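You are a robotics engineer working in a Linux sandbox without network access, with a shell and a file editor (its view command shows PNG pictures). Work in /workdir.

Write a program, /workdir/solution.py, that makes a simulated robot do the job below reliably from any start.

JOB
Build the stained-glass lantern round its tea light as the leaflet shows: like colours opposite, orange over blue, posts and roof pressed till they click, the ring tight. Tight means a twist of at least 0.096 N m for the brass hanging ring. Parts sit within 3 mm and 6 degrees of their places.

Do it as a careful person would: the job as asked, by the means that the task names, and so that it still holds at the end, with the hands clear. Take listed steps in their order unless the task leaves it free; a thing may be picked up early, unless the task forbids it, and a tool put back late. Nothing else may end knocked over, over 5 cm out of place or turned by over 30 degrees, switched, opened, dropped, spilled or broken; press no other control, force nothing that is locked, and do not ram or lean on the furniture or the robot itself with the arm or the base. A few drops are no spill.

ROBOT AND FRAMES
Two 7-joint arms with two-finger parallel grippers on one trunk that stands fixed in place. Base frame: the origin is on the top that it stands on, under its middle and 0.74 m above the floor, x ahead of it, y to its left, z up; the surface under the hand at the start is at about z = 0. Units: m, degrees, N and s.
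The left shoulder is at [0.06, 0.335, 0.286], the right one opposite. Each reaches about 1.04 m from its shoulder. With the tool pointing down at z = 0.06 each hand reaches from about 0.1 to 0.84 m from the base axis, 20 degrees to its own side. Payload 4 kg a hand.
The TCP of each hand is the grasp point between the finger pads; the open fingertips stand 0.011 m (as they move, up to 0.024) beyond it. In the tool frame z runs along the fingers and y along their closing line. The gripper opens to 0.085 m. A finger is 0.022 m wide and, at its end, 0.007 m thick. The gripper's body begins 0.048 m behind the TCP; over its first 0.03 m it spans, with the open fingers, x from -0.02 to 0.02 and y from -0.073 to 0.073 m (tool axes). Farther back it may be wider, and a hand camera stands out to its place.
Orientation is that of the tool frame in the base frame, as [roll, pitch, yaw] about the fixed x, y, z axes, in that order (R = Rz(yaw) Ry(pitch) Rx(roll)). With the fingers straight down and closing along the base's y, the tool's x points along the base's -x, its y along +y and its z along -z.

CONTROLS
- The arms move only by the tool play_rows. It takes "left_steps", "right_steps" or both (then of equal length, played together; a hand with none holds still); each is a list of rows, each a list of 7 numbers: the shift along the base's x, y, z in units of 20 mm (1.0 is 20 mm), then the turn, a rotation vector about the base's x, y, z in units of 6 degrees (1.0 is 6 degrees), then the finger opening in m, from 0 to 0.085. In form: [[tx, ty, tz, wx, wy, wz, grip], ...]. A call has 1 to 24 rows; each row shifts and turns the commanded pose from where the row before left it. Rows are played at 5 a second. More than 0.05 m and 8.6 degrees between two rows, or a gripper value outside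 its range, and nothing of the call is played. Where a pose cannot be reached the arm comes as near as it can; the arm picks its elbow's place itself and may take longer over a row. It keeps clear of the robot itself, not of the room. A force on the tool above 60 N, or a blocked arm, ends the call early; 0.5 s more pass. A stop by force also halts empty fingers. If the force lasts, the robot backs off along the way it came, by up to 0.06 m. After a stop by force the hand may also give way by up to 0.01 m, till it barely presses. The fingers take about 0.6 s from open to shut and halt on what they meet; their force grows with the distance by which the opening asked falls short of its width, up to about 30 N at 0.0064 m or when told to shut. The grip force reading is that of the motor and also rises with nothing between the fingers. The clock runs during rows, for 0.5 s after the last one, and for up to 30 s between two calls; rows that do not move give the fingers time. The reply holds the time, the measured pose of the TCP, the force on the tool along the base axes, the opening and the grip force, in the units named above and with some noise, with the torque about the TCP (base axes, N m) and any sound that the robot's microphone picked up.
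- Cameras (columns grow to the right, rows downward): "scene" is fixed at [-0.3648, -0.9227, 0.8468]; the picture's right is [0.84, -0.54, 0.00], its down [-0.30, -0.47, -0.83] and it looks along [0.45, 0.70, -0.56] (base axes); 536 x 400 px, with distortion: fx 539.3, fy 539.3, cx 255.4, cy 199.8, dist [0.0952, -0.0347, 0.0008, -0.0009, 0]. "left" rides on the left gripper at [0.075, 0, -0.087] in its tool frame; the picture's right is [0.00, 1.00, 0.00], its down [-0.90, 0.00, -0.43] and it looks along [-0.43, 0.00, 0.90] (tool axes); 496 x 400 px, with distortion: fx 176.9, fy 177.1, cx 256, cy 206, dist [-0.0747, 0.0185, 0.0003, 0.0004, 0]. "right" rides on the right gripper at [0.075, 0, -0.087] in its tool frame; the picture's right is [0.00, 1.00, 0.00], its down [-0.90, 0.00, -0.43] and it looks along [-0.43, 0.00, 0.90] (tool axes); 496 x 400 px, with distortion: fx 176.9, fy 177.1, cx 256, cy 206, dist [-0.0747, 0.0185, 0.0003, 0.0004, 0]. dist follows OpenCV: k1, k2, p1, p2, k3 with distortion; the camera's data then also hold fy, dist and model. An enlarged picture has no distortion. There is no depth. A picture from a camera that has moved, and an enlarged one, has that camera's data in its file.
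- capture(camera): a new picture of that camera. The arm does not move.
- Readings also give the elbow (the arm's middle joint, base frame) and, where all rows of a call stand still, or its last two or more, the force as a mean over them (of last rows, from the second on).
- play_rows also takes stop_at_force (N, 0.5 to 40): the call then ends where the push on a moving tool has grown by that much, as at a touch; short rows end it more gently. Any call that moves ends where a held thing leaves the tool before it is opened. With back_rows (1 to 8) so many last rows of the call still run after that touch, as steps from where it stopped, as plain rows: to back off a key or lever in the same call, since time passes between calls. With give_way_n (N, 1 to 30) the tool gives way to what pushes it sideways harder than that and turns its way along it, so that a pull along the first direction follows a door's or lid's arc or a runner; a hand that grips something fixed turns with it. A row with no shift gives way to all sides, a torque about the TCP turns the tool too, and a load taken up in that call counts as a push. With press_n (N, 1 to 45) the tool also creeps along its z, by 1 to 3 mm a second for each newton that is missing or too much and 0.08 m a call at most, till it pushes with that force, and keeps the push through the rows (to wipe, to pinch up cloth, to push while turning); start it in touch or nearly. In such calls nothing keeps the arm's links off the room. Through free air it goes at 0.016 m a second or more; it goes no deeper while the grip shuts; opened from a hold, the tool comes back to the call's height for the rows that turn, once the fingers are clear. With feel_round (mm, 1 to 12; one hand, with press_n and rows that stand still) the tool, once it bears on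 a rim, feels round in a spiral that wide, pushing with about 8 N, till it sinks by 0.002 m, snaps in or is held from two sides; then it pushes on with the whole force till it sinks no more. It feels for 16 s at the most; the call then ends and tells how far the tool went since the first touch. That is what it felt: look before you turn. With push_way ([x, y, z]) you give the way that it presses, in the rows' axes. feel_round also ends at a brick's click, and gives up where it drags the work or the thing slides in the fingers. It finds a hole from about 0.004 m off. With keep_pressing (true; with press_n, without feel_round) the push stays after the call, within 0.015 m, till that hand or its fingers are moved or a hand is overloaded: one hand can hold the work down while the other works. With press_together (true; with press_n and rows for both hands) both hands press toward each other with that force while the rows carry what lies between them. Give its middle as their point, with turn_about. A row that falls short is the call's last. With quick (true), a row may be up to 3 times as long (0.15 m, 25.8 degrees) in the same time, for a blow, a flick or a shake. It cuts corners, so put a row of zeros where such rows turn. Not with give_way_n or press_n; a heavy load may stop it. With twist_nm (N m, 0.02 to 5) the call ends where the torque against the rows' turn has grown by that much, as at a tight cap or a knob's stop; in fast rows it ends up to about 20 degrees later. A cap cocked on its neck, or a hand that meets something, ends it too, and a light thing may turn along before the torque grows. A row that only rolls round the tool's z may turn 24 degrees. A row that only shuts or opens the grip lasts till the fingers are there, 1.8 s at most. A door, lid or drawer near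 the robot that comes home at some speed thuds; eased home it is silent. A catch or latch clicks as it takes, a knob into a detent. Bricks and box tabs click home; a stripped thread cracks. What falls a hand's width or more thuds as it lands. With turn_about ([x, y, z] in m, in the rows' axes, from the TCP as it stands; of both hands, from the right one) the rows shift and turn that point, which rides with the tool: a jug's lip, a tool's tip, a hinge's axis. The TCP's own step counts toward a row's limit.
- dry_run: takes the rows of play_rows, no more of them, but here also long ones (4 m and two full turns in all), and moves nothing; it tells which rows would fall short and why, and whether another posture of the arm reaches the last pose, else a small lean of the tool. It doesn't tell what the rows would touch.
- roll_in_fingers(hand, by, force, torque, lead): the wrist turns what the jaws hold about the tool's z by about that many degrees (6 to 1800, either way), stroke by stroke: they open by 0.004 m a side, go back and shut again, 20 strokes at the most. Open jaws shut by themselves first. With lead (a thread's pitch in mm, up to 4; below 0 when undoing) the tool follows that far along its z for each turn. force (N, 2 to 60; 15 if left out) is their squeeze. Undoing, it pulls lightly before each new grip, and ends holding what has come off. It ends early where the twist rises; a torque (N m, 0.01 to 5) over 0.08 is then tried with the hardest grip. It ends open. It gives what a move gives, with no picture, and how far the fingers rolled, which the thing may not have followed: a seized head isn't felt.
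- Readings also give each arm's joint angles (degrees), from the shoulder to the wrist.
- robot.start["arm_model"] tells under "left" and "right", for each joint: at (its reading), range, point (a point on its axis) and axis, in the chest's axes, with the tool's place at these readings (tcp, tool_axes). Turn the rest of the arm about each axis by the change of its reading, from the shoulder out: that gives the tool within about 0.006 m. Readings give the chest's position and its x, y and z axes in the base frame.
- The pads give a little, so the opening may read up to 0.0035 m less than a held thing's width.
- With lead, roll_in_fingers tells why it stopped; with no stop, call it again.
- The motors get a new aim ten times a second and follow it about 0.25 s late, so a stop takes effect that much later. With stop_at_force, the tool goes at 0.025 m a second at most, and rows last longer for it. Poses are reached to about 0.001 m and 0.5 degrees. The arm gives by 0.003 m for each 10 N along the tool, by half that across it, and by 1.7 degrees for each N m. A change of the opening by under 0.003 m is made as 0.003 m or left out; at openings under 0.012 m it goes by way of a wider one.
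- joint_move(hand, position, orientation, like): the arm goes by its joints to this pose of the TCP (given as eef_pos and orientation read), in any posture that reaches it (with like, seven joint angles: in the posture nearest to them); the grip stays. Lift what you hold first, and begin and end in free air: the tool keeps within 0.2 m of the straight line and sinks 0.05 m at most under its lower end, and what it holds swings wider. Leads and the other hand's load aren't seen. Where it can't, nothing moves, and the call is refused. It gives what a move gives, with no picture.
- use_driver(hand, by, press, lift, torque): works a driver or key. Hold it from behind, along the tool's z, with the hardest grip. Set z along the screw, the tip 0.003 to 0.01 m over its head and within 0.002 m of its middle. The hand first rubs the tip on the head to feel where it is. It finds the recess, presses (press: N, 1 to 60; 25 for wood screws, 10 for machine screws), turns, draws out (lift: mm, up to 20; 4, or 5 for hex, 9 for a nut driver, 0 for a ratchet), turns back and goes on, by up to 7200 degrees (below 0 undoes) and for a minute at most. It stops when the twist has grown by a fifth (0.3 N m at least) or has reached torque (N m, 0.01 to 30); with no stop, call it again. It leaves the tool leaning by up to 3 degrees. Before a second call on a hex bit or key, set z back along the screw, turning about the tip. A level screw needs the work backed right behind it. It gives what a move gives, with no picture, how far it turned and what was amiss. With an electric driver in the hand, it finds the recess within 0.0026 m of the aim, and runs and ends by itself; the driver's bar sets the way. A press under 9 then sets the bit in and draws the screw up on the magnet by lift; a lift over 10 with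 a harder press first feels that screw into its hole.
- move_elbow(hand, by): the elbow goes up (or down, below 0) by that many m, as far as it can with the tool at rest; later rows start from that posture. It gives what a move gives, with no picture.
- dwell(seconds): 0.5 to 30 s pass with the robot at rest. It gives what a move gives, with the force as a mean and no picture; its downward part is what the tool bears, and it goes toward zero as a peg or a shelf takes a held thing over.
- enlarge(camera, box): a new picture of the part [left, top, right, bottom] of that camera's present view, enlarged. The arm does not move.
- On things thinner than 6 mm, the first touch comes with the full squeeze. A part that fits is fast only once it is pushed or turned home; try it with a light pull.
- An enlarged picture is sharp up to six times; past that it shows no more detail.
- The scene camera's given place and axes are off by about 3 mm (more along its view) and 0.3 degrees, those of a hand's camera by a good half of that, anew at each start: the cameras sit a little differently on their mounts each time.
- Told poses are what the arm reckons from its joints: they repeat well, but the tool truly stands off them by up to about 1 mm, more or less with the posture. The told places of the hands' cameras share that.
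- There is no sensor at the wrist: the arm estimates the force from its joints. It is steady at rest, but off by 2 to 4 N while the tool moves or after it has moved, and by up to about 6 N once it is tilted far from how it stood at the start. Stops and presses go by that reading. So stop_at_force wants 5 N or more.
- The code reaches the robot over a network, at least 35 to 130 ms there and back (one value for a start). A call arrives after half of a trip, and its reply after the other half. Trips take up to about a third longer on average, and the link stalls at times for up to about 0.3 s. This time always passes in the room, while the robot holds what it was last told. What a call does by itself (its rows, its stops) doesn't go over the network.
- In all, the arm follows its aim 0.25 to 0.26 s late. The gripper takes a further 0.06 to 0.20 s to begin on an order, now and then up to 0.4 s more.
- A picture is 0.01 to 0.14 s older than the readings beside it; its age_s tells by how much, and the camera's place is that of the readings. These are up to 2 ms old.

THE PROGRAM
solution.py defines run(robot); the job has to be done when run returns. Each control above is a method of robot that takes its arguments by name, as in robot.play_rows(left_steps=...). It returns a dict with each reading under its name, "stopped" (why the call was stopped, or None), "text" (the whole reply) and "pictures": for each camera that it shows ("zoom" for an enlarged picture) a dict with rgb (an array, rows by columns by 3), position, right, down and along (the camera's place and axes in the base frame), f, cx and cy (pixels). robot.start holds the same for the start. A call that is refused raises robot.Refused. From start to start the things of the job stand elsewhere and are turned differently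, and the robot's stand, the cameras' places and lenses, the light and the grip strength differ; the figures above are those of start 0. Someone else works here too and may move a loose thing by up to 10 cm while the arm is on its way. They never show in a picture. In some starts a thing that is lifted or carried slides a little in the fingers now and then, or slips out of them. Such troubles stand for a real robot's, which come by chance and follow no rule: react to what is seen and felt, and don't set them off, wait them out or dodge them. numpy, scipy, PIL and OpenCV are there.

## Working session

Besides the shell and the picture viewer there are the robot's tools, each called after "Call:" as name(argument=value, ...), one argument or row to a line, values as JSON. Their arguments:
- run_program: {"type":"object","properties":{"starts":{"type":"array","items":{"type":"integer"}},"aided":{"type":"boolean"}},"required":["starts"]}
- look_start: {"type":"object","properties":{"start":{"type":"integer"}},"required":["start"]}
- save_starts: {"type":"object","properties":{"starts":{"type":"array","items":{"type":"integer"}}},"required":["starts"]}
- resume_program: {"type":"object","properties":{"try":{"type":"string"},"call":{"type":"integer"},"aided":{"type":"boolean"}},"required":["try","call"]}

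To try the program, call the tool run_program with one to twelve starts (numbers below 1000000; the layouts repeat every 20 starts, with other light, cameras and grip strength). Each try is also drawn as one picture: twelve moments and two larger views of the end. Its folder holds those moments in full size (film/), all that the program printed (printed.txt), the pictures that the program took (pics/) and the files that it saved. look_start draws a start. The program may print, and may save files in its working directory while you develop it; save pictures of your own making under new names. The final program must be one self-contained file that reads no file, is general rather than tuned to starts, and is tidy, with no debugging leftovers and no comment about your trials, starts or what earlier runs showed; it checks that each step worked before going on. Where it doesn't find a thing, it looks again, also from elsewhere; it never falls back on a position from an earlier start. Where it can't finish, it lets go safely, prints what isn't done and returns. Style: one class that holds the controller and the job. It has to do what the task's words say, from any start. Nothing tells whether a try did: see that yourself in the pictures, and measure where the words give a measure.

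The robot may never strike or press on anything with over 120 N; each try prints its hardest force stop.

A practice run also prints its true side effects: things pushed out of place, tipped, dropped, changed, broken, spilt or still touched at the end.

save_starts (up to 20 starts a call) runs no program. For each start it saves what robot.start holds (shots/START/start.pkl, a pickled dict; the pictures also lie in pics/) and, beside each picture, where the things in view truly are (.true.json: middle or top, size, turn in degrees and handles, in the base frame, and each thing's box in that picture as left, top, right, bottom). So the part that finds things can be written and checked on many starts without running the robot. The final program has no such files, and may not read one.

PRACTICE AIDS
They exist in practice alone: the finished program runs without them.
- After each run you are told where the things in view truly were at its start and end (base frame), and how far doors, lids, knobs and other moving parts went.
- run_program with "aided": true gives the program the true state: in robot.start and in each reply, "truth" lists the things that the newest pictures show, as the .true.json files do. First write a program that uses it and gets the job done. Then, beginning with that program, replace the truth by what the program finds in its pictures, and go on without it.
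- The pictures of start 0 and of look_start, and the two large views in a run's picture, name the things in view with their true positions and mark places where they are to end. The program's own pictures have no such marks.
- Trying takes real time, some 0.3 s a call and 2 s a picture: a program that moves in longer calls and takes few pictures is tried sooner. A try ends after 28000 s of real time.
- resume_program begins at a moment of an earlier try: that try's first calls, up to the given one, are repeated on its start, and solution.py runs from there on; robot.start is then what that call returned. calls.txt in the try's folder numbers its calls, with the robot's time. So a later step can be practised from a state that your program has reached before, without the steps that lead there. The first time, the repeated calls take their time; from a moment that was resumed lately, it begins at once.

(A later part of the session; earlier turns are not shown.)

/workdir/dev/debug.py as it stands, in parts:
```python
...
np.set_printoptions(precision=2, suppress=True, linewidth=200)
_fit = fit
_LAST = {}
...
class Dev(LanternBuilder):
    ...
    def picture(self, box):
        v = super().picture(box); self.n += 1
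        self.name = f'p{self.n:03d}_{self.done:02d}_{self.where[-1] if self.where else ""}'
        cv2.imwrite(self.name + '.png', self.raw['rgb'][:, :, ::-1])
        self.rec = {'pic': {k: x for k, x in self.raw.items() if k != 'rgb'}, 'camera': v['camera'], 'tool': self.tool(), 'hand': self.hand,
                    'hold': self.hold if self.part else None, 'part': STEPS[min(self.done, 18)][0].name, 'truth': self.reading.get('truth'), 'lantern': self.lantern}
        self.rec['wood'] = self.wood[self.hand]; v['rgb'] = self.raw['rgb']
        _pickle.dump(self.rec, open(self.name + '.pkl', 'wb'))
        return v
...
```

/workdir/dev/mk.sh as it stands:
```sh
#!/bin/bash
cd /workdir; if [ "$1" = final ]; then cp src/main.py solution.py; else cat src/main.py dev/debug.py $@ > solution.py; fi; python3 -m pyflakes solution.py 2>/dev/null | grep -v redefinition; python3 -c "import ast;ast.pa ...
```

```bash
cd /workdir; sed -n 900,1400p src/main.py
```

```text
        part, load = self.part, self.load()
        if part in PANES:
            return self.pane_unmoved(rigour)
        view = self.close_up(part.edges, load, 12)
        seen, clarity = fit(view, part.edges, load, {ACROSS: 1.5})
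        swivel = {YAW: 20} if part in (ROOF, RING) else {}
        slides = [fit(view, part.edges, raised(load, -by), {ACROSS: 1.5, HEIGHT: 6, **swivel})
                  for by in np.arange(5, depth(part), 10)]
        slid, slid_clarity = max(slides, key=lambda found: found[1])
        shift, twist = difference(load, slid)
        if (shift[2] < -1.2 or abs(twist[2]) > 1.5) and slid_clarity > clarity + 0.06:
            print(f'The {part.name} has slid in the fingers.')
            seen, clarity = slid, slid_clarity
            if part is BAR:
                seen, clarity = settle(view, part.edges, slid, {ALONG: 2, ACROSS: 1.5, HEIGHT: 4, TILT: 8})
        if clarity > CLEAR:
            self.hold = compose(inverse(seen), self.tool())
        return clarity > max(CLEAR, 0.6 * self.clarity)

    def sight(self, x, y, yaw, rise):
        """With the camera straight over the part's place, measures the lantern there; False if it isn't seen."""
        part = self.part
        mark, spans = POST_TOPS, dict.fromkeys((ALONG, ACROSS), 4 + rise / 3)
        if part is TEA_LIGHT:
            mark = BASE_EDGES
        elif part is POST:
            mark = SOCKET + (x, y, 0)
        elif part is ROOF:
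            mark = NEAR_POST_TOPS
        elif part is RING:
            mark = ROOF_EDGES + (0, 0, ROOF_SEAT)
        if part not in (POST, RING):
            spans[YAW] = 1.5 + rise / 15
        middle = compose(self.lantern, upright(x, y, 0))[0] if part is POST else self.lantern[0]
        over = compose(compose(self.lantern, upright(x, y, part.entry + hover(part) + rise, yaw)), self.hold)
        self.travel(at_height(self.camera_at(middle, over[1]), over[0][2]))
        seen = not self.lost() and self.measure(mark, self.lantern, spans)
        self.lantern = seen or self.lantern
        return bool(seen)

    def in_place(self, part, goal):
        """Whether a picture shows the part at its goal; looks again from higher up if not.

        Of panes and bars only the long sides count, as their ends lie in the posts' dark grooves."""
        edges, spans = part.edges, {ALONG: 5, ACROSS: 5}
        if part in RACKED:
            edges, spans = edges[abs(edges[..., 0]).max(1) < 32], {ACROSS: 5}
        for rise in (0, 30, 60):
            if rise:
                self.move(raised(self.aim[self.hand], 30))
            seen = self.measure(edges, goal, spans)
            if seen and distance(seen, goal) < 3:
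                return True
        return False

    # ------------------------------------------------------------ handling

    def close_on(self, part, pose):
        """Comes down on the part under the hand and shuts the fingers; False if something is in the way."""
        self.move(compose(pose, grip_on(part, headroom(part))))
        if part is BAR:
            pose = at_height(pose, max(pose[0][2], self.board + 6.5))
        if not self.move(compose(pose, grip_on(part, 3)), step=5, stop_at_force=10):
            return False
        self.move(compose(pose, grip_on(part)))
        self.set_grip(0)
        return self.holding()

    def take_up(self, part, pose):
        """Notes how the gripped part sits and draws it out of its rack; False if it didn't come along."""
        offset, axes = compose(inverse(pose), self.tool())
        self.part = part
        self.hold = offset * [1, 0, 1], pointing_down(0, np.degrees(np.arcsin(-axes[0, 2])))
        if not self.lost():
            self.check_hold()
        lift = max(27, (part.entry - part.seat + 5) * (distance(pose, self.lantern) < 70))
        return self.move(raised(self.aim[self.hand], lift), step=5) and not self.lost()

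    def pick(self, part, pose):
        if self.close_on(part, pose) and self.take_up(part, pose):
            return True
        self.let_go(part)
        return False

    def let_go(self, part):
        if self.lost():
            print(f'The {part.name} has slipped out of the fingers.')
        self.part = None
        self.set_grip(part.opening)
        self.move(raised(self.aim[self.hand], headroom(part) - 3), step=8)

    def renew_hold(self):
        """Stands the held post or pane on a clear spot, which tells how far it hangs down.

        A pane also rights itself there between the opened fingers."""
        part, spot = self.part, upright(*self.clear_spot())
        self.travel(compose(raised(spot, hover(part)), self.hold))
        self.sink(self.board - (12 if part is POST else 1), step=2, stop_at_force=7)
        if self.lost():
            return
        if self.load()[0][2] > self.board + 2:
            print(f'The {part.name} has slid in the fingers.')
        if part is POST:
            spot = at_height(self.load(), self.board)
        else:
            self.part = None
            self.set_grip(part.opening)
            self.move(*2 * [compose(spot, grip_on(part))], step=5)
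            self.set_grip(0)
        self.take_up(part, spot)

    def lay_down(self):
        """Lowers whatever is in the hand onto a clear spot, lets go and gives the spot; a pane is tipped over."""
        self.part = None
        on_edge = self.gap() < 3.6
        spot = self.clear_spot(), pointing_down(0 if on_edge else 90 * SIDES[self.hand], 0)
        self.travel(at_height(spot, self.ceiling + 100))
        self.move(raised(spot, 125))
        self.move(raised(spot, finger_reach(self.gap())), step=4, trim=0, stop_at_force=7)
        self.set_grip(min(self.gap() + 14, 85))
        aside = np.array([0, 35 * on_edge * np.sign(spot[0][1] - self.lantern[0][1]), 12])
        self.move((self.aim[self.hand][0] + aside, spot[1]), at_height(spot, self.ceiling), step=10)
        return upright(*spot[0] + aside)

    def shift_clear(self, part, pose):
        """Takes the tea light, or the ring by its loop, with a leaning hand to where it is easy to pick up."""
        leaning = part._replace(tips=(-2, part.top / 2), pitch=20)
        pose = upright(*pose[0], wrap(heading(pose), 90))
        self.travel(compose(pose, grip_on(leaning, headroom(leaning))))
        if self.close_on(leaning, pose):
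            spot = self.clear_spot(), pose[1]
            self.travel(compose(spot, grip_on(leaning, HOVER)))
            self.move(compose(spot, grip_on(leaning)), step=2, trim=0, stop_at_force=7)
        self.let_go(leaning)

    def has_room(self, grasp):
        """Whether the hand's body stays off the bench and the lantern on its way to this grasp."""
        tools = [backed((grasp.middle, grasp.axes), by) for by in (8, 50, 100)]
        hull = (joined(*(place + HAND_HULL @ axes.T for place, axes in tools)) - self.lantern[0]) @ self.lantern[1]
        return (hull[:, 2] > np.where(abs(hull[:, :2]).max(1) < 56, POST_TOP + 8, 5)).all()

    def grab(self, grasp):
        """Feels its way down round a fallen part and lifts it; None if it was blocked, False if it missed."""
        self.use(grasp.hand)
        opening = self.grip[self.hand] = min(grasp.width + 13, 85)
        deepest = backed((grasp.middle, grasp.axes), finger_reach(opening) - 7)
        above = backed(deepest, max(30, (grasp.middle[2] - self.ceiling) / grasp.axes[2, 2]))
        if not self.fly(above):
            self.park()
            return None
        if self.move(backed(deepest, 18), step=5, trim=0, stop_at_force=8):
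            self.move(deepest, step=2, trim=0, stop_at_force=8)
        held = None
        if np.linalg.norm(self.tool()[0] - deepest[0]) < 12 + 11 * abs(grasp.axes[2, 0]):
            self.set_grip(max(grasp.width - 8, 0))
            held = (abs(self.gap() - grasp.width) < np.clip(grasp.width / 2, 2, 7)
                    and self.move(backed(self.aim[self.hand], 25), step=4, trim=0, stop_at_force=14))
            self.set_grip(0 if held else opening)
        self.move(above, at_height(above, self.ceiling + 80), step=20)
        return held and self.holding()

    def hand_over(self, part):
        """Holds the part by its ends up to the other hand, which takes it as it would from its rack."""
        giver, side = self.hand, SIDES[self.hand]
        taker, = set(SIDES) - {giver}
        offered = HANDOVER, spin('x', 45 * side)
        sideways = side_height(part) * UP, pointing_down(90 * side, 90)
        self.travel(compose(offered, backed(sideways, finger_reach(self.gap()) - 4)))
        if not self.holding():
            return False
        self.hand = taker
        pose = self.inspect(part, offered, 0.7 * CLEAR)
        taken = pose and self.close_on(part, pose)
        if not taken:
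            self.set_grip(part.opening)
            self.move(compose(pose or offered, grip_on(part, headroom(part) + 10)))
            self.use(giver)
            self.lay_down()
            return False
        self.hand = giver
        self.set_grip(min(self.gap() + 14, 85))
        self.move(backed(self.aim[giver], 70), step=15)
        self.use(taker)
        if not self.take_up(part, pose):
            self.lay_down()
            return False
        if part is not BAR:
            self.renew_hold()
        return True

    def grab_somehow(self, part, pose, failed):
        """Tries the best grasps on a fallen part and gives the one that holds it; None if none does."""
        options = list(filter(self.has_room, grasps(part, pose)))
        for _ in range(4 * bool(options)):
            grasp = min(options, key=lambda grasp: grasp.cost + sum(kinship(grasp, other) for other in failed))
            held = self.grab(grasp)
            if held:
                return grasp
            failed += [grasp] * (2 if held is None else 1)
            if held is not None:
                break
        return None

    def retrieve(self, part, failed):
        """Takes up a part that has fallen over; True if that leaves it upright in a hand.

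        One that can't be taken by its ends where it lies is first moved to a clear spot."""
        pose = next(filter(None, (self.find_fallen(part, spot) for spot in self.fallen_spots(part))), None)
        for _ in range(3):
            if not pose:
                break
            if part in RACKED and abs(pose[1][2, 0]) < 0.09 and (part is BAR or abs(pose[1][2, 2]) > 0.99):
                foot = self.board + part.rest * (pose[0][2] - part.top / 2 > self.board + 5)
                standing = self.inspect(part, upright(*pose[0][:2], foot, heading(pose)))
                if standing and self.pick(part, standing):
                    return True
            grasp = self.grab_somehow(part, pose, failed)
            if not grasp or grasp.proper and abs(self.gap() - grasp.width) < 3:
                return bool(grasp) and self.hand_over(part)
            pose = self.find_fallen(part, self.lay_down())
        return False

    def fetch(self, part):
        """Gets such a part upright into a hand; looks again from elsewhere as long as that fails."""
        failed, misses = [], 0
        for viewpoint in [None] + 2 * VIEWPOINTS:
            try:
                if viewpoint:
                    self.survey(*viewpoint)
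                pose = self.find(part, misses)
                if pose and part in (TEA_LIGHT, RING) and (cramped(pose) or part is RING and misses):
                    self.shift_clear(part, pose)
                    misses = 0
                elif pose:
                    if self.pick(part, pose):
                        return
                    misses += 1
                if part.body and viewpoint and self.retrieve(part, failed):
                    return
            except RuntimeError:
                self.withdraw()
        raise RuntimeError(f'no {part.name} could be found and picked up')

    def carry(self, *poses, **options):
        """Takes the held part through the poses."""
        return self.move(*(compose(pose, self.hold) for pose in poses), **options)

    def line_up(self, entry):
        """Comes down to just over the entry in small steps, making up what the foot misses sideways."""
        self.carry(raised(entry, 7), step=10)
        bias = np.zeros(3)
        for count, rise in enumerate((4.5, 2.8, 1.5, 2.5, 1.5, 2.5, 1.5)):
            miss = (self.load()[0] - entry[0]) * [1, 1, 0]
            if count in (3, 5) and np.linalg.norm(miss) < 0.3:
                break
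            bias -= 0.6 * miss * (count > 0)
            self.carry(raised((entry[0] + bias, entry[1]), rise), trim=0)

    def sink(self, z, **options):
        """Lowers the held part's foot straight down towards this height; gives how far it stays above it."""
        foot = compose(self.aim[self.hand], inverse(self.hold))[0][2]
        self.move(raised(self.aim[self.hand], z - foot), trim=0, **options)
        return self.load()[0][2] - z

    def insert(self, goal, rigour):
        """Feeds the held part into its place and down to its seat; False if it won't go."""
        part = self.part
        entry = raised(goal, part.entry - part.seat)
        for nudge in NUDGES:
            self.carry(raised(entry, hover(part)))
            if self.lost() or not self.check_slide(rigour):
                return False
            self.line_up(compose(entry, upright(*nudge, 0)))
            if self.sink(entry[0][2] - 3, step=1) < 1.5 or part is RING:
                break
        else:
            return False
        if part is ROOF:
            return not self.catch_open()
        start, snaps = self.aim[self.hand], self.snaps
        overshoot, shortfall = (2, 6) if part in (POST, RING) else (0, 2.5)
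        for nudge in NUDGES:
            if any(nudge):
                self.move(at_height((start[0] + goal[1] @ (*nudge, 0), start[1]), self.tool()[0][2] + 2), trim=0)
            seated = self.sink(goal[0][2] - overshoot, step=4, stop_at_force=8) < shortfall
            if seated or part is RING or part is POST and self.snaps > snaps:
                return True
        return False

    def secure(self, goal, snaps):
        """Makes the seated part fast in the way that it takes; False if no catch is heard beyond so many snaps.

        The roof is let go before it is pressed, so that it centres itself and doesn't lever a post out."""
        part = self.part
        if part is RING:
            return self.start_thread(goal)
        if part not in (POST, ROOF):
            return True
        if part is ROOF:
            self.let_go(part)
            self.prod(raised(goal, part.top), ROOF_PUSH)
        elif self.snaps == snaps:
            self.press(POST_PUSH)
        self.catches += self.snaps > snaps
        return self.snaps > snaps

    def reseat(self, newest):
        """Presses posts that have popped out home again; once the roof is on, through the top of the newest part."""
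        tops, push = [newest], ROOF_PUSH
        if self.catches <= len(CORNERS):
            tops = [compose(self.lantern, upright(x, y, POST_TOP)) for x, y in CORNERS[:self.catches]]
            push = POST_PUSH
        for top in 3 * sorted(tops, key=lambda top: distance(top, newest)):
            if self.catch_open():
                self.prod(top, push)

    def start_thread(self, goal):
        """Gives the ring half a turn under a light push; True if a light pull then finds it fast."""
        foot = at_height(goal, self.load()[0][2] - 1.2)
        self.carry(foot, screwed(foot, 90), screwed(foot, 180), trim=0)
        height = self.tool()[0][2]
        self.move(at_height(self.aim[self.hand], height + 2.5), trim=0)
        fast = self.tool()[0][2] - height < 1.0
        self.ease_off()
        return fast

    def loop_lead(self, guess, span):
        """By how much the ring's loop is turned anticlockwise from the hand."""
        load = self.load()
        seen = self.measure(LOOP_EDGES, turned(load, guess), {ALONG: 3, ACROSS: 2.5, YAW: span})
        return wrap(heading(seen) - heading(load), 180) if seen else None

    def tighten(self, goal):
        """Screws the ring down till the pads, at their hardest grip, slip round on its nut.

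        That takes over twice the twist asked for. The loop must not be jammed against the pads,
        so they grip some way back, and a picture after each step shows whether it has followed."""
        foot = screwed(goal, 180)
        self.part, self.hold = None, grip_on(RING)
        yaw, lead, stalls = -180, 0, 0
        for _ in range(70):
            if lead is None or lead > 12 - RING_LEAD or yaw - RING_STEP < -200:
                self.set_grip(RING.opening)
                lead = self.loop_lead(0, 90) if lead is None else lead
                back = wrap(yaw + (lead or 0) + RING_LEAD + 65, 180) - 65 - yaw
                self.carry(foot, turned(foot, back / 2), turned(foot, back), turn=22)
                foot, yaw = turned(foot, back), yaw + back
                if lead is None:
                    continue
                self.set_grip(0)
                lead = -RING_LEAD
            self.carry(foot, screwed(foot, RING_STEP), turn=16, trim=0)
            foot, yaw = screwed(foot, RING_STEP), yaw - RING_STEP
            before, lead = lead, self.loop_lead(lead + RING_STEP / 2, 35)
            stalls = stalls + 1 if lead is not None and lead - before > RING_STEP * 2 / 3 else 0
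            if stalls == 2:
                return True
        return False

    def place(self, x, y, across):
        """Takes the held part to its place and makes it fast there; gives that place, or None if it failed."""
        part = self.part
        yaw = 90 * SIDES[self.hand] * across + 90 * (part is RING)
        for attempt in range(12 if part in PANES else 3):
            seen = self.sight(x, y, yaw, 15 * (attempt % 3))
            goal, snaps = compose(self.lantern, upright(x, y, part.seat, yaw)), self.snaps
            if seen and self.insert(goal, rigour=3 - attempt // 3) and self.secure(goal, snaps) and not self.lost():
                return goal
            if self.holding():
                self.sink(goal[0][2] + part.entry - part.seat + hover(part), step=5)
            if not self.holding() or part is ROOF and self.catch_open():
                break
            if part in (POST, *PANES):
                self.renew_hold()
            else:
                self.check_slide()
                self.check_hold()
        if self.holding():
            self.lay_down()
            self.reseat(raised(goal, part.top))
            return None
        if distance(self.tool(), goal) < 40:
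            self.spots.setdefault(part.name, []).insert(0, goal)
        self.let_go(part)
        return None

    def mount_part(self, part, x, y, across):
        """One step of the leaflet, with the checks that the part is in place and that every catch still holds."""
        for _ in range(4):
            self.fetch(part)
            goal = self.place(x, y, across)
            if goal:
                break
        else:
            raise RuntimeError(f'the {part.name} would not go into its place')
        fast = part is not RING or self.tighten(goal)
        self.let_go(part)
        if not fast:
            raise RuntimeError('the ring was not seen to get tight')
        self.ceiling = max(self.ceiling, goal[0][2] + part.top + 25)
        if part is not RING and not self.in_place(part, goal):
            raise RuntimeError(f'the {part.name} is not to be seen in its place')
        self.reseat(raised(goal, part.top))
        if self.catch_open():
            raise RuntimeError('a catch has come open')

    def build(self):
        """Finds and measures the base, then works through the leaflet."""
        for viewpoint in VIEWPOINTS:
            self.survey(*viewpoint)
            base = self.find(BASE)
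            if base:
                break
        else:
            raise RuntimeError('the base was not to be seen')
        for _ in self.both_hands():
            base = self.feel_base(base)
        self.lantern = upright(*base[0], wrap(heading(base), 90))
        self.board = base[0][2] - BASE_HEIGHT
        self.ceiling = base[0][2] + POST_TOP + 25
        self.spots = {part.name: self.likely_spots(part) for part in RACKED}
        for step in STEPS:
            self.mount_part(*step)
            self.done += 1

    def withdraw(self):
        """Puts down whatever is still held and parks both hands."""
        for _ in self.both_hands():
            if self.holding():
                self.lay_down()
        self.use(None)

    def run(self):
        """Builds as far as it can; whatever happens, it ends with empty hands and says what is not done."""
        for stage in (self.build, self.withdraw):
            try:
                stage()
            except Exception as trouble:
                print(f'Stopped: {trouble}.')
        missing = ', '.join(step[0].name for step in STEPS[self.done:])
        print(f'Not done: {missing}.' if missing else 'The lantern is built.')


def run(robot):
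    LanternBuilder(robot).run()
```

```bash
cd /workdir; diff src/main_v12.py src/main.py; ls runs | tail -30
```

```text
389d388
< LOOP = RING._replace(tips=(0, NUT_HEIGHT + 3), opening=14)
433a433,437
> def cramped(pose):
>     """Whether the nearer arm can't fold tightly enough to come straight down on this place."""
>     return np.linalg.norm(abs(pose[0][:2]) - SHOULDER[:2]) < 250
> 
> 
792c796
<             yaw = easy + wrap(heading(pose) - easy, part.period) if part.period else 0
---
>             yaw = easy + wrap(heading(pose) - easy, part.period) if part.period else heading(pose)
810c814
<     def find(self, part):
---
>     def find(self, part, misses=0):
816a821,822
>             if part is TEA_LIGHT:
>                 spot = self.roomiest(spot, misses)
849a856,868
>     def bareness(self, points):
>         """For each set of points on the bench: the share of it that the survey shows as plain wood."""
>         plain = [coloured(view, 'wood') & (view['slopes'][..., ::2].sum(2) < 0.025 ** 2) for view in self.surveys]
>         return np.max([sample(mask[..., None], project(view, points)).mean((1, 2))
>                        for view, mask in zip(self.surveys, plain)], 0)
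> 
>     def roomiest(self, spot, misses):
>         """A round part's pose, turned so that the open fingers come down on bare wood; after a miss, the next best."""
>         poses = [upright(*spot[0], SIDES[self.hand] * yaw) for yaw in (0, 30, -30, 60, 90, 120)]
>         fingers = mirrored(np.array(list(product(range(-15, 16, 3), range(28, 53, 3), [0]))))
>         shares = self.bareness(np.array([place + fingers @ axes.T for place, axes in poses]))
>         return poses[np.argsort(-shares.clip(0, 0.8), kind='stable')[misses % len(poses)]]
> 
856,859c875
<         plain = [coloured(view, 'wood') & (view['slopes'][..., ::2].sum(2) < 0.025 ** 2) for view in self.surveys]
<         shares = [sample(mask[..., None], project(view, places[:, None] + disc)).mean((1, 2))
<                   for view, mask in zip(self.surveys, plain)]
<         return places[(np.max(shares, 0) - abs(places[:, 1]) / 1e4).argmax()]
---
>         return places[(self.bareness(places[:, None] + disc) - abs(places[:, 1]) / 1e4).argmax()]
1008,1014c1024,1033
<     def move_by_loop(self, pose):
<         """Takes a ring whose nut can't be got at by its loop to a clear spot."""
<         self.grip[self.hand] = LOOP.opening
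<         if self.close_on(LOOP, pose):
<             self.lay_down()
<         else:
<             self.let_go(LOOP)
---
>     def shift_clear(self, part, pose):
>         """Takes the tea light, or the ring by its loop, with a leaning hand to where it is easy to pick up."""
>         leaning = part._replace(tips=(-2, part.top / 2), pitch=20)
>         pose = upright(*pose[0], wrap(heading(pose), 90))
>         self.travel(compose(pose, grip_on(leaning, headroom(leaning))))
>         if self.close_on(leaning, pose):
>             spot = self.clear_spot(), pose[1]
>             self.travel(compose(spot, grip_on(leaning, HOVER)))
>             self.move(compose(spot, grip_on(leaning)), step=2, trim=0, stop_at_force=7)
>         self.let_go(leaning)
1110,1117c1129,1136
<                 pose = self.find(part)
<                 if pose and part is TEA_LIGHT:
<                     pose = turned(pose, SIDES[self.hand] * (0, 90, 45, 135)[misses % 4])
<                 if pose and self.pick(part, pose):
<                     return
<                 misses += bool(pose)
<                 if pose and part is RING and misses > 1:
<                     self.move_by_loop(pose)
---
>                 pose = self.find(part, misses)
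>                 if pose and part in (TEA_LIGHT, RING) and (cramped(pose) or part is RING and misses):
>                     self.shift_clear(part, pose)
>                     misses = 0
>                 elif pose:
>                     if self.pick(part, pose):
>                         return
>                     misses += 1
033_start403
033_start404
033_start405
033_start406
033_start408
033_start409
033_start412
033_start414
034_start507
034_start510
034_start511
034_start513
034_start515
034_start516
034_start517
034_start518
034_start519
034_start520
034_start521
034_start522
035_start0
035_start10
035_start13
035_start18
035_start2
035_start3
035_start4
035_start5
035_start6
035_start9
```

```bash
cd /workdir; sed -i 's/STEPS\[min(self.done, 18)\]/_STEPS[min(self.done, 18)]/; s/^_fit = fit$/_fit = fit; _STEPS = list(STEPS)/' dev/debug.py; grep -n _STEPS dev/debug.py | cut -c1-100; dev/mk.sh dev/h2.py; cat dev/ev.sh; cat dev/l.sh; head -30 runs/034_start510/printed.txt; sed -n 545,600p runs/034_start510/calls.txt | cut -c1-150
```

```text
6:_fit = fit; _STEPS = list(STEPS)
54:                    'hold': self.hold if self.part else None, 'part': _STEPS[min(self.done, 18)][
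#!/bin/bash
for d in "$@"; do echo "### $d"; grep -E '!!|R (match|grab|hand_over|lay_down|renew_hold)' $d/log.txt | grep -v "heard=.*snap.* stopped=None" | grep -vE 'retrieve -> False|sight -> False|inspect -> None' | sed -E 's/mount_part\///; s/; the commanded.*//; s/ y \[.*\] w/ w/; s/ +/ /g; s/grooved lantern //; s/heard=None //' | cut -c1-${W:-170}; done
#!/bin/bash
# l.sh run from to
awk -v a=$2 -v b=$3 '/^    #/{n=substr($1,2)+0} n>=a && n<=b' runs/$1/log.txt | sed -E 's/ t[0-9.]+ / /; s/ J \[.*//; s/ Tz [-0-9.]+//; s/ +/ /g; s/(place|fetch|retrieve|mount_part)\///g; s/\[ /[/g; s/ \]/]/g' | cut -c1-${W:-150}
Stopped: no ring could be found and picked up.
Not done: ring.
545 769.9 s play_rows
546 771.1 s play_rows
547 773.1 s play_rows
548 774.2 s play_rows
549 775.2 s play_rows
550 776.0 s play_rows
551 776.9 s play_rows
552 778.1 s play_rows
553 779.7 s play_rows
554 784.5 s play_rows
555 784.6 s enlarge
556 786.6 s play_rows
557 788.6 s play_rows
558 788.6 s enlarge
559 790.7 s play_rows
560 794.3 s play_rows
561 794.3 s enlarge
562 801.0 s play_rows
563 802.0 s play_rows
564 802.1 s enlarge
565 802.9 s play_rows
566 803.9 s play_rows
567 804.7 s play_rows
568 806.4 s play_rows
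569 807.6 s play_rows
570 809.5 s play_rows
571 810.6 s play_rows
572 811.6 s play_rows
573 812.4 s play_rows
574 813.6 s play_rows
575 814.8 s play_rows
576 816.4 s play_rows
577 821.4 s play_rows
578 823.4 s play_rows
579 824.3 s move_elbow
580 829.9 s joint_move
581 832.7 s play_rows
582 832.8 s enlarge
583 835.2 s play_rows
584 838.2 s play_rows
585 838.3 s enlarge
586 840.9 s play_rows
587 844.7 s play_rows
588 844.8 s enlarge
589 851.3 s play_rows
590 852.3 s play_rows
591 852.4 s enlarge
592 853.3 s play_rows
593 854.3 s play_rows
594 855.0 s play_rows
595 856.7 s play_rows
596 857.9 s play_rows
597 859.7 s play_rows
598 860.8 s play_rows
599 861.8 s play_rows
600 862.5 s play_rows
```

Call:
run_program(
  starts=[13,10],
)

```text
start 13: the program ran to its end; ended at 130 s after 83 calls; force stops 0; side effects: none; picture: runs/036_start13/film.png
truly, at the start (base frame, m): white tea light middle [0.32, 0.2, 0.023], turned -90.0 degrees; tall blue pane middle [0.213, 0.065, 0.045], turned 0.0 degrees; grey glazing bar middle [0.213, 0.245, 0.028], turned 0.0 degrees; short orange pane middle [0.213, -0.165, 0.035], turned 0.0 degrees; tall blue pane middle [0.213, 0.11, 0.045], turned 0.0 degrees; grey glazing bar middle [0.213, 0.285, 0.028], turned 0.0 degrees; short orange pane middle [0.213, -0.21, 0.035], turned 0.0 degrees; tall green pane middle [0.213, 0.155, 0.045], turned 0.0 degrees; grey glazing bar middle [0.213, 0.325, 0.028], turned 0.0 degrees; short red pane middle [0.213, -0.255, 0.035], turned 0.0 degrees; tall green pane middle [0.213, 0.2, 0.045], turned 0.0 degrees; grey glazing bar middle [0.213, 0.365, 0.028], turned 0.0 degrees; short red pane middle [0.213, -0.3, 0.035], turned 0.0 degrees; grooved lantern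 post middle [0.273, -0.365, 0.073], turned -90.0 degrees; grooved lantern post middle [0.273, -0.425, 0.073], turned -90.0 degrees; grooved lantern post middle [0.217, -0.365, 0.073], turned -90.0 degrees
truly, at the end (base frame, m): white tea light middle [0.23, -0.051, 0.037], turned -59.0 degrees; tall blue pane middle [0.213, 0.065, 0.045], turned 0.0 degrees; grey glazing bar middle [0.213, 0.245, 0.028], turned 0.0 degrees; short orange pane middle [0.213, -0.165, 0.035], turned 0.0 degrees; tall blue pane middle [0.213, 0.11, 0.045], turned 0.0 degrees; grey glazing bar middle [0.213, 0.285, 0.028], turned 0.0 degrees; short orange pane middle [0.213, -0.21, 0.035], turned 0.0 degrees; tall green pane middle [0.213, 0.155, 0.045], turned 0.0 degrees; grey glazing bar middle [0.213, 0.325, 0.028], turned 0.0 degrees; short red pane middle [0.213, -0.255, 0.035], turned 0.0 degrees; tall green pane middle [0.213, 0.2, 0.045], turned 0.0 degrees; grey glazing bar middle [0.213, 0.365, 0.028], turned 0.0 degrees; short red pane middle [0.213, -0.3, 0.035], turned 0.0 degrees; grooved lantern post middle [0.273, -0.365, 0.073], turned -90.0 degrees; grooved lantern post middle [0.273, -0.425, 0.073], turned -90.0 degrees; grooved lantern post middle [0.217, -0.365, 0.073], turned -90.0 degrees
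place 0 320 240
t 130.3 calls 83 pictures 21 clicks 0

start 10: the program ran to its end; ended at 164 s after 98 calls; force stops 0; side effects: none; picture: runs/036_start10/film.png
truly, at the start (base frame, m): white tea light middle [0.32, 0.2, 0.023], turned -90.0 degrees; tall blue pane middle [0.213, 0.065, 0.045], turned 0.0 degrees; grey glazing bar middle [0.213, 0.245, 0.028], turned 0.0 degrees; short orange pane middle [0.213, -0.165, 0.035], turned 0.0 degrees; tall blue pane middle [0.213, 0.11, 0.045], turned 0.0 degrees; grey glazing bar middle [0.213, 0.285, 0.028], turned 0.0 degrees; short orange pane middle [0.213, -0.21, 0.035], turned 0.0 degrees; tall green pane middle [0.213, 0.155, 0.045], turned 0.0 degrees; grey glazing bar middle [0.213, 0.325, 0.028], turned 0.0 degrees; short red pane middle [0.213, -0.255, 0.035], turned 0.0 degrees; tall green pane middle [0.213, 0.2, 0.045], turned 0.0 degrees; grey glazing bar middle [0.213, 0.365, 0.028], turned 0.0 degrees; short red pane middle [0.213, -0.3, 0.035], turned 0.0 degrees; grooved lantern post middle [0.273, -0.365, 0.073], turned -90.0 degrees; grooved lantern post middle [0.273, -0.425, 0.073], turned -90.0 degrees; grooved lantern post middle [0.217, -0.365, 0.073], turned -90.0 degrees
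truly, at the end (base frame, m): white tea light middle [0.23, -0.05, 0.037], turned -150.0 degrees; tall blue pane middle [0.213, 0.065, 0.045], turned 0.0 degrees; grey glazing bar middle [0.213, 0.245, 0.028], turned 0.0 degrees; short orange pane middle [0.213, -0.165, 0.035], turned 0.0 degrees; tall blue pane middle [0.213, 0.11, 0.045], turned 0.0 degrees; grey glazing bar middle [0.213, 0.285, 0.028], turned 0.0 degrees; short orange pane middle [0.213, -0.21, 0.035], turned 0.0 degrees; tall green pane middle [0.213, 0.155, 0.045], turned 0.0 degrees; grey glazing bar middle [0.213, 0.325, 0.028], turned 0.0 degrees; short red pane middle [0.213, -0.255, 0.035], turned 0.0 degrees; tall green pane middle [0.213, 0.2, 0.045], turned 0.0 degrees; grey glazing bar middle [0.213, 0.365, 0.028], turned 0.0 degrees; short red pane middle [0.213, -0.3, 0.035], turned 0.0 degrees; grooved lantern post middle [0.273, -0.365, 0.073], turned -90.0 degrees; grooved lantern post middle [0.273, -0.425, 0.073], turned -90.0 degrees; grooved lantern post middle [0.217, -0.365, 0.073], turned -90.0 degrees
place 2 275 270
t 164.3 calls 98 pictures 25 clicks 0
```

```bash
cd /workdir; dev/ev.sh runs/036*; W=140 dev/l.sh 036_start13 38 83 | grep -v '^ M' | head -60
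```

```text
### runs/036_start10
 !! PUT [275.64 270.04 15.3 ]
### runs/036_start13
 !! PUT [320.17 239.92 14.5 ]
 #39 pick/close_on l n1 tcp [320.2 200. 69.5] F[4.4, -2.0, 2.3] op 55.8
 #40 pick/close_on l n5 tcp [320. 199.6 48.5] F[3.0, -1.1, 1.9] op 55.8
 #41 pick/close_on l n1 tcp [319.4 200.2 45.1] F[2.7, -0.8, 1.0] op 55.8
 #42 pick/close_on/set_grip l n1 tcp [319.9 199.9 45.2] F[2.3, -1.4, 0.6] op 38.1
 #44 pick/take_up l n6 tcp [320.1 200.1 72.2] foot [320.02 200.18 41.6] rot [-0. -0.1 -0.1] F[2.0, -1.6, 0.2] op 38.1
 R fetch -> None #44 t 68.0
 #45 l n21 tcp [320.3 240. 90.2] foot [320.32 239.92 59.6] rot [-0.08 -0.24 90.1] F[1.5, -1.0, 0.6] op 38.1
 #46 l n23 tcp [320.2 240. 45.1] foot [320.17 239.92 14.5] rot [-0. -0.16 90.] F[0.3, -2.0, 5.9] op 38.1
 S sink left -0.1
 !! PUT [320.17 239.92 14.5]
 #47 l n1 tcp [320.2 240. 44.] F[0.5, -2.7, 2.3] op 44.5
 #48 l n8 tcp [320.1 239.5 104.2] F[0.2, -3.8, 1.3] op 44.5
== step 0 tea light (0, 0, False) call 48 t 81.7
 #49 survey/travel l n21 tcp [362.4 219.3 290.] F[1.4, -0.6, -0.5] op 30.3
 #51 survey/use/park l n9 tcp [360.2 320.1 309.6] F[1.5, -2.0, 1.1] op 30.3
 #52 survey/travel r n7 tcp [361.2 -220.3 289.4] F[-0.5, -1.8, 0.7] op 29.9
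 #54 find/use/park r n9 tcp [359.5 -320.2 310.5] F[0.4, 1.3, -0.3] op 29.9
 #55 find/inspect/travel l n11 tcp [319. 240.1 181.9] F[3.7, -0.5, 1.8] op 55.8
 #57 find/inspect l n24 tcp [318.8 240.5 68.9] F[1.5, -2.2, 0.9] op 55.8
 #59 pick/close_on l n1 tcp [319.8 240. 69.] F[2.2, -1.7, -0.3] op 55.8
 #60 pick/close_on l n5 tcp [319.5 240.2 48.6] F[0.2, -1.8, 0.2] op 55.8
 #61 pick/close_on l n1 tcp [320.1 240. 46.5] F[0.9, -1.9, 0.1] op 55.8
 #62 pick/close_on/set_grip l n1 tcp [320.1 239.9 46.5] F[0.9, -1.9, 0.0] op 37.7
 #64 pick/take_up l n6 tcp [320.3 240.1 73.] foot [320.56 239.91 41.1] rot [-0.36 -0.21 60.] F[0.6, -1.4, -1.3] op 37.7
 R fetch -> None #64 t 108.6
 #65 sight/travel l n17 tcp [305. -51.4 86.9] foot [305.02 -51.5 55.] rot [0. -0.1 0.6] F[0.5, -2.5, 3.2] op 37.7
 #67 insert l n2 tcp [230.2 -50.3 88.] foot [230.28 -50.4 56.1] rot [0. -0.2 0.2] F[1.4, -2.4, 0.2] op 37.7
 #69 insert/line_up l n2 tcp [229.9 -50.7 72.7] foot [229.81 -50.54 40.8] rot [0.1 0.1 0.2] F[-0.5, -2.0, 0.6] op 37.7
 #70 insert/line_up l n1 tcp [230.5 -51.1 70.3] foot [230.41 -50.94 38.4] rot [0.1 0.1 0.3] F[0.4, -2.2, 1.0] op 37.7
 #71 insert/line_up l n1 tcp [230.5 -51. 68.3] foot [230.41 -50.84 36.4] rot [0.1 0.1 0.3] F[0.9, -2.2, 0.3] op 37.7
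 #72 insert/line_up l n1 tcp [229.5 -50.1 67.1] foot [229.41 -49.94 35.2] rot [0.1 0.1 0.2] F[1.4, -2.6, 0.8] op 37.7
 #73 insert/line_up l n1 tcp [230.3 -51.1 68.2] foot [230.21 -50.94 36.3] rot [0.1 0.1 0.3] F[0.7, -1.7, 0.2] op 37.7
 #74 insert/line_up l n1 tcp [231.1 -50.1 67.1] foot [231.01 -49.94 35.2] rot [0.1 0.1 0.3] F[1.2, -2.1, 0.4] op 37.7
 #75 insert/line_up l n1 tcp [229.5 -50.3 67.9] foot [229.41 -50.14 36.] rot [0.1 0.1 0.2] F[1.2, -2.1, 0.2] op 37.7
 #76 insert/line_up l n1 tcp [230.4 -50.8 66.7] foot [230.31 -50.64 34.8] rot [0.1 0.1 0.3] F[0.9, -2.6, 0.3] op 37.7
 #77 insert/sink l n5 tcp [230.2 -50.7 62.8] foot [230.11 -50.54 30.9] rot [0.1 0.1 0.3] F[1.5, -3.1, 0.5] op 37.7
 S sink left 0.3
 #78 insert/sink l n1 tcp [230.2 -50.6 60.6] foot [230.11 -50.44 28.7] rot [0.1 0.1 0.2] F[1.7, -3.4, 0.6] op 37.7
 S sink left 0.1
 #79 let_go/set_grip l n1 tcp [230.2 -50.6 60.6] F[1.8, -3.4, 0.8] op 55.1
 #80 let_go l n3 tcp [229.9 -50.6 81.6] F[1.5, -1.3, 1.6] op 55.1
 #82 use/park l n20 tcp [360.1 320.6 310.2] F[1.6, -2.5, 0.9] op 55.1
 #83 use/park r n2 tcp [359.8 -319.9 310.3] F[1.0, 0.4, -0.2] op 29.9
```

```bash
cd /workdir; W=140 dev/l.sh 036_start10 38 98 | head -90
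```

```text
 #39 pick/close_on l n1 tcp [320.7 199.3 69.4] F[-0.8, -1.7, 0.4] op 54.7
 #40 pick/close_on l n5 tcp [319.5 199.6 49.4] F[-0.6, -1.3, 0.1] op 54.7
 #41 pick/close_on l n1 tcp [319.3 200.2 46.1] F[-0.8, -0.9, -0.3] op 54.7
 #42 pick/close_on/set_grip l n1 tcp [319.7 199.8 46.1] F[-1.0, -1.3, 0.0] op 38.1
 M p013_00_check_hold q=0.66 at [319.84 199.9 15.2] yaw -0.1 change [0.12 -0.01 0. 0. 0. 0.]
 #44 pick/take_up l n6 tcp [319.5 199.3 73.9] foot [319.64 199.4 43.] rot [0.2 0. 0.] F[-1.3, -0.7, -0.5] op 38.1
 R fetch -> None #44 t 73.0
 #45 l n12 tcp [274.9 270.8 91.] foot [275.09 270.79 60.1] rot [0. -0.1 0.] F[-1.3, -0.9, 1.4] op 38.1
 #46 l n23 tcp [275.5 270.1 46.2] foot [275.64 270.04 15.3] rot [-0.1 0. 0.1] F[-1.2, -1.5, 0.9] op 38.1
 S sink left 0.1
 !! PUT [275.64 270.04 15.3]
 #47 l n1 tcp [275.4 270.2 46.2] F[-1.1, -1.5, 0.6] op 44.5
 #48 l n8 tcp [274.4 270.5 106.] F[-0.6, -0.7, -0.5] op 44.5
== step 0 tea light (0, 0, False) call 48 t 85.0
 #49 survey/travel l n13 tcp [362.2 220.4 288.1] F[-1.6, -3.3, -0.1] op 29.6
 #51 survey/use/park l n9 tcp [360.2 319.9 310.5] F[-1.9, -1.1, -0.7] op 29.6
 #52 survey/travel r n7 tcp [360.5 -219.7 290.6] F[1.0, 1.7, 2.3] op 29.9
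 #54 find/use/park r n9 tcp [360.2 -319.8 310.2] F[0.2, -0.2, 0.1] op 29.9
 #55 find/inspect/travel l n8 tcp [274.6 271. 182.3] F[-0.6, -0.5, 0.3] op 55.8
 M p016_00_inspect q=0.81 at [275.57 270.32 15.2] yaw 0.0 change [0.8 -0.14 0. 0. 0. 0.]
 #57 find/inspect l n24 tcp [274.6 270.6 69.6] F[-0.7, -1.0, 0.8] op 55.8
 M p017_00_inspect q=0.77 at [275.51 269.91 15.2] yaw 0.0 change [-0.06 -0.41 0. 0. 0. 0.]
 #59 shift_clear/travel l n4 tcp [281.2 270.3 68.3] F[-1.2, -1.7, -0.3] op 55.8
 #60 shift_clear/close_on l n1 tcp [282.2 269.7 68.2] F[-1.4, -1.3, 0.0] op 55.8
 #61 shift_clear/close_on l n4 tcp [281.2 269.7 49.] F[-0.7, -2.0, 0.2] op 55.8
 #62 shift_clear/close_on l n1 tcp [282. 269.9 45.8] F[-1.2, -2.2, 0.5] op 55.8
 #63 shift_clear/close_on/set_grip l n1 tcp [282. 269.9 45.8] F[-1.1, -2.3, 0.6] op 38.1
 R clear_spot [326. 100. 15.2]
 #64 shift_clear/travel l n15 tcp [331.9 100. 68.] F[-0.7, -3.3, -0.2] op 38.1
 #65 shift_clear l n12 tcp [332. 99.6 46.3] F[-0.6, -3.2, 0.6] op 38.1
 #66 shift_clear/let_go/set_grip l n1 tcp [332. 99.6 46.3] F[-0.5, -3.1, 0.9] op 55.8
 #67 shift_clear/let_go l n3 tcp [332.3 99.9 67.3] F[-1.9, -3.8, 0.9] op 55.8
 #68 survey/travel l n13 tcp [302. 150.5 308.2] F[-1.2, -2.9, -0.3] op 29.6
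 #70 survey/use/park l n8 tcp [360. 320.3 309.6] F[-1.5, -2.7, 0.4] op 29.6
 #71 survey/travel r n8 tcp [300.8 -149.7 311.3] F[1.0, 0.1, 2.5] op 29.9
 #73 find/use/park r n8 tcp [359.7 -319.4 310.4] F[0.0, 0.3, 1.4] op 29.9
 #74 find/inspect/travel l n11 tcp [325.2 97. 182.6] F[-0.3, -0.2, 0.1] op 55.8
 M p020_00_inspect q=0.83 at [326.12 99.2 15.2] yaw 60.0 change [2.32 0.5 0. 0. 0. 0.]
 #76 find/inspect l n24 tcp [324.8 99.1 69.5] F[-1.3, -1.6, 0.7] op 55.8
 M p021_00_inspect q=0.75 at [326.18 99.03 15.2] yaw 60.0 change [-0.12 -0.14 0. 0. 0. 0.]
 #78 pick/close_on l n1 tcp [326.4 98.7 70.4] F[-2.0, -1.3, 0.3] op 55.8
 #79 pick/close_on l n5 tcp [326.4 98.9 48.9] F[-1.8, -1.3, 0.5] op 55.8
 #80 pick/close_on l n1 tcp [326. 99.1 46.6] F[-1.9, -1.5, 0.6] op 55.8
 #81 pick/close_on/set_grip l n1 tcp [326.1 99.2 46.7] F[-2.0, -1.4, 0.8] op 37.7
 M p022_00_check_hold q=0.73 at [326.01 99.09 15.2] yaw 60.3 change [-0.04 -0.03 -0. 0. 0. 0.]
 #83 pick/take_up l n6 tcp [326.5 99. 73.5] foot [326.41 98.89 42.] rot [0.09 0.05 60.3] F[-0.7, -1.7, -1.1] op 37.7
 R fetch -> None #83 t 144.9
 #84 sight/travel l n17 tcp [305.2 -49.5 87.3] foot [305.11 -49.64 55.8] rot [-0.2 -0.1 0.1] F[-1.6, -1.5, -1.1] op 37.7
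 M p023_00_sight q=0.77 at [229.82 -50.43 29.2] yaw 0.0 change [-0.01 -0.3 0. 0. 0. 0.09]
 #86 insert l n2 tcp [230.7 -50. 88.] foot [230.72 -50.14 56.5] rot [-0.2 -0.3 0.1] F[-0.5, -0.8, 0.5] op 37.7
 M p024_00_check_slide q=0.61 at [230.72 -50.08 56.5] yaw 0.1 change [0. 0.06 0. 0. 0. 0.]
 M p024_00_check_slide q=0.65 at [230.69 -50.14 56.63] yaw 0.1 change [-0. -0.01 5.13 0. 0. 0.]
 #88 insert/line_up l n2 tcp [229.2 -51.3 72.] foot [228.95 -51.22 40.5] rot [0.1 0.2 -0.2] F[-0.8, -1.6, 0.9] op 37.7
 #89 insert/line_up l n1 tcp [230.2 -50. 69.8] foot [229.95 -49.92 38.3] rot [0.1 0.2 -0.2] F[-0.9, -1.9, 0.5] op 37.7
 #90 insert/line_up l n1 tcp [230.4 -50.2 68.7] foot [230.15 -50.12 37.2] rot [0.1 0.2 -0.2] F[-1.3, -1.5, 0.6] op 37.7
 #91 insert/line_up l n1 tcp [230.2 -50.3 67.6] foot [229.95 -50.22 36.1] rot [0.1 0.2 -0.2] F[-1.6, -1.6, 0.8] op 37.7
 #92 insert/sink l n5 tcp [229.9 -50.6 63.4] foot [229.65 -50.52 31.9] rot [0.1 0.2 -0.2] F[-1.2, -0.9, 0.9] op 37.7
 S sink left 0.7
 #93 insert/sink l n1 tcp [229.9 -50.8 60.8] foot [229.65 -50.72 29.3] rot [0.1 0.2 -0.2] F[-1.0, -0.6, 0.6] op 37.7
 S sink left 0.1
 #94 let_go/set_grip l n1 tcp [229.9 -50.8 60.8] F[-0.9, -0.6, 0.8] op 55.1
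 #95 let_go l n3 tcp [230.3 -50.9 82.5] F[-0.7, -1.1, -0.2] op 55.1
 M p025_00_in_place q=0.68 at [229.87 -50.47 29.2] yaw 0.0 change [0.05 -0.04 0. 0. 0. 0.]
 #97 use/park l n20 tcp [359.6 320.5 309.9] F[0.6, -1.4, -0.1] op 55.1
 #98 use/park r n2 tcp [360.8 -319.9 310.2] F[0.1, 0.2, 1.2] op 29.9
```

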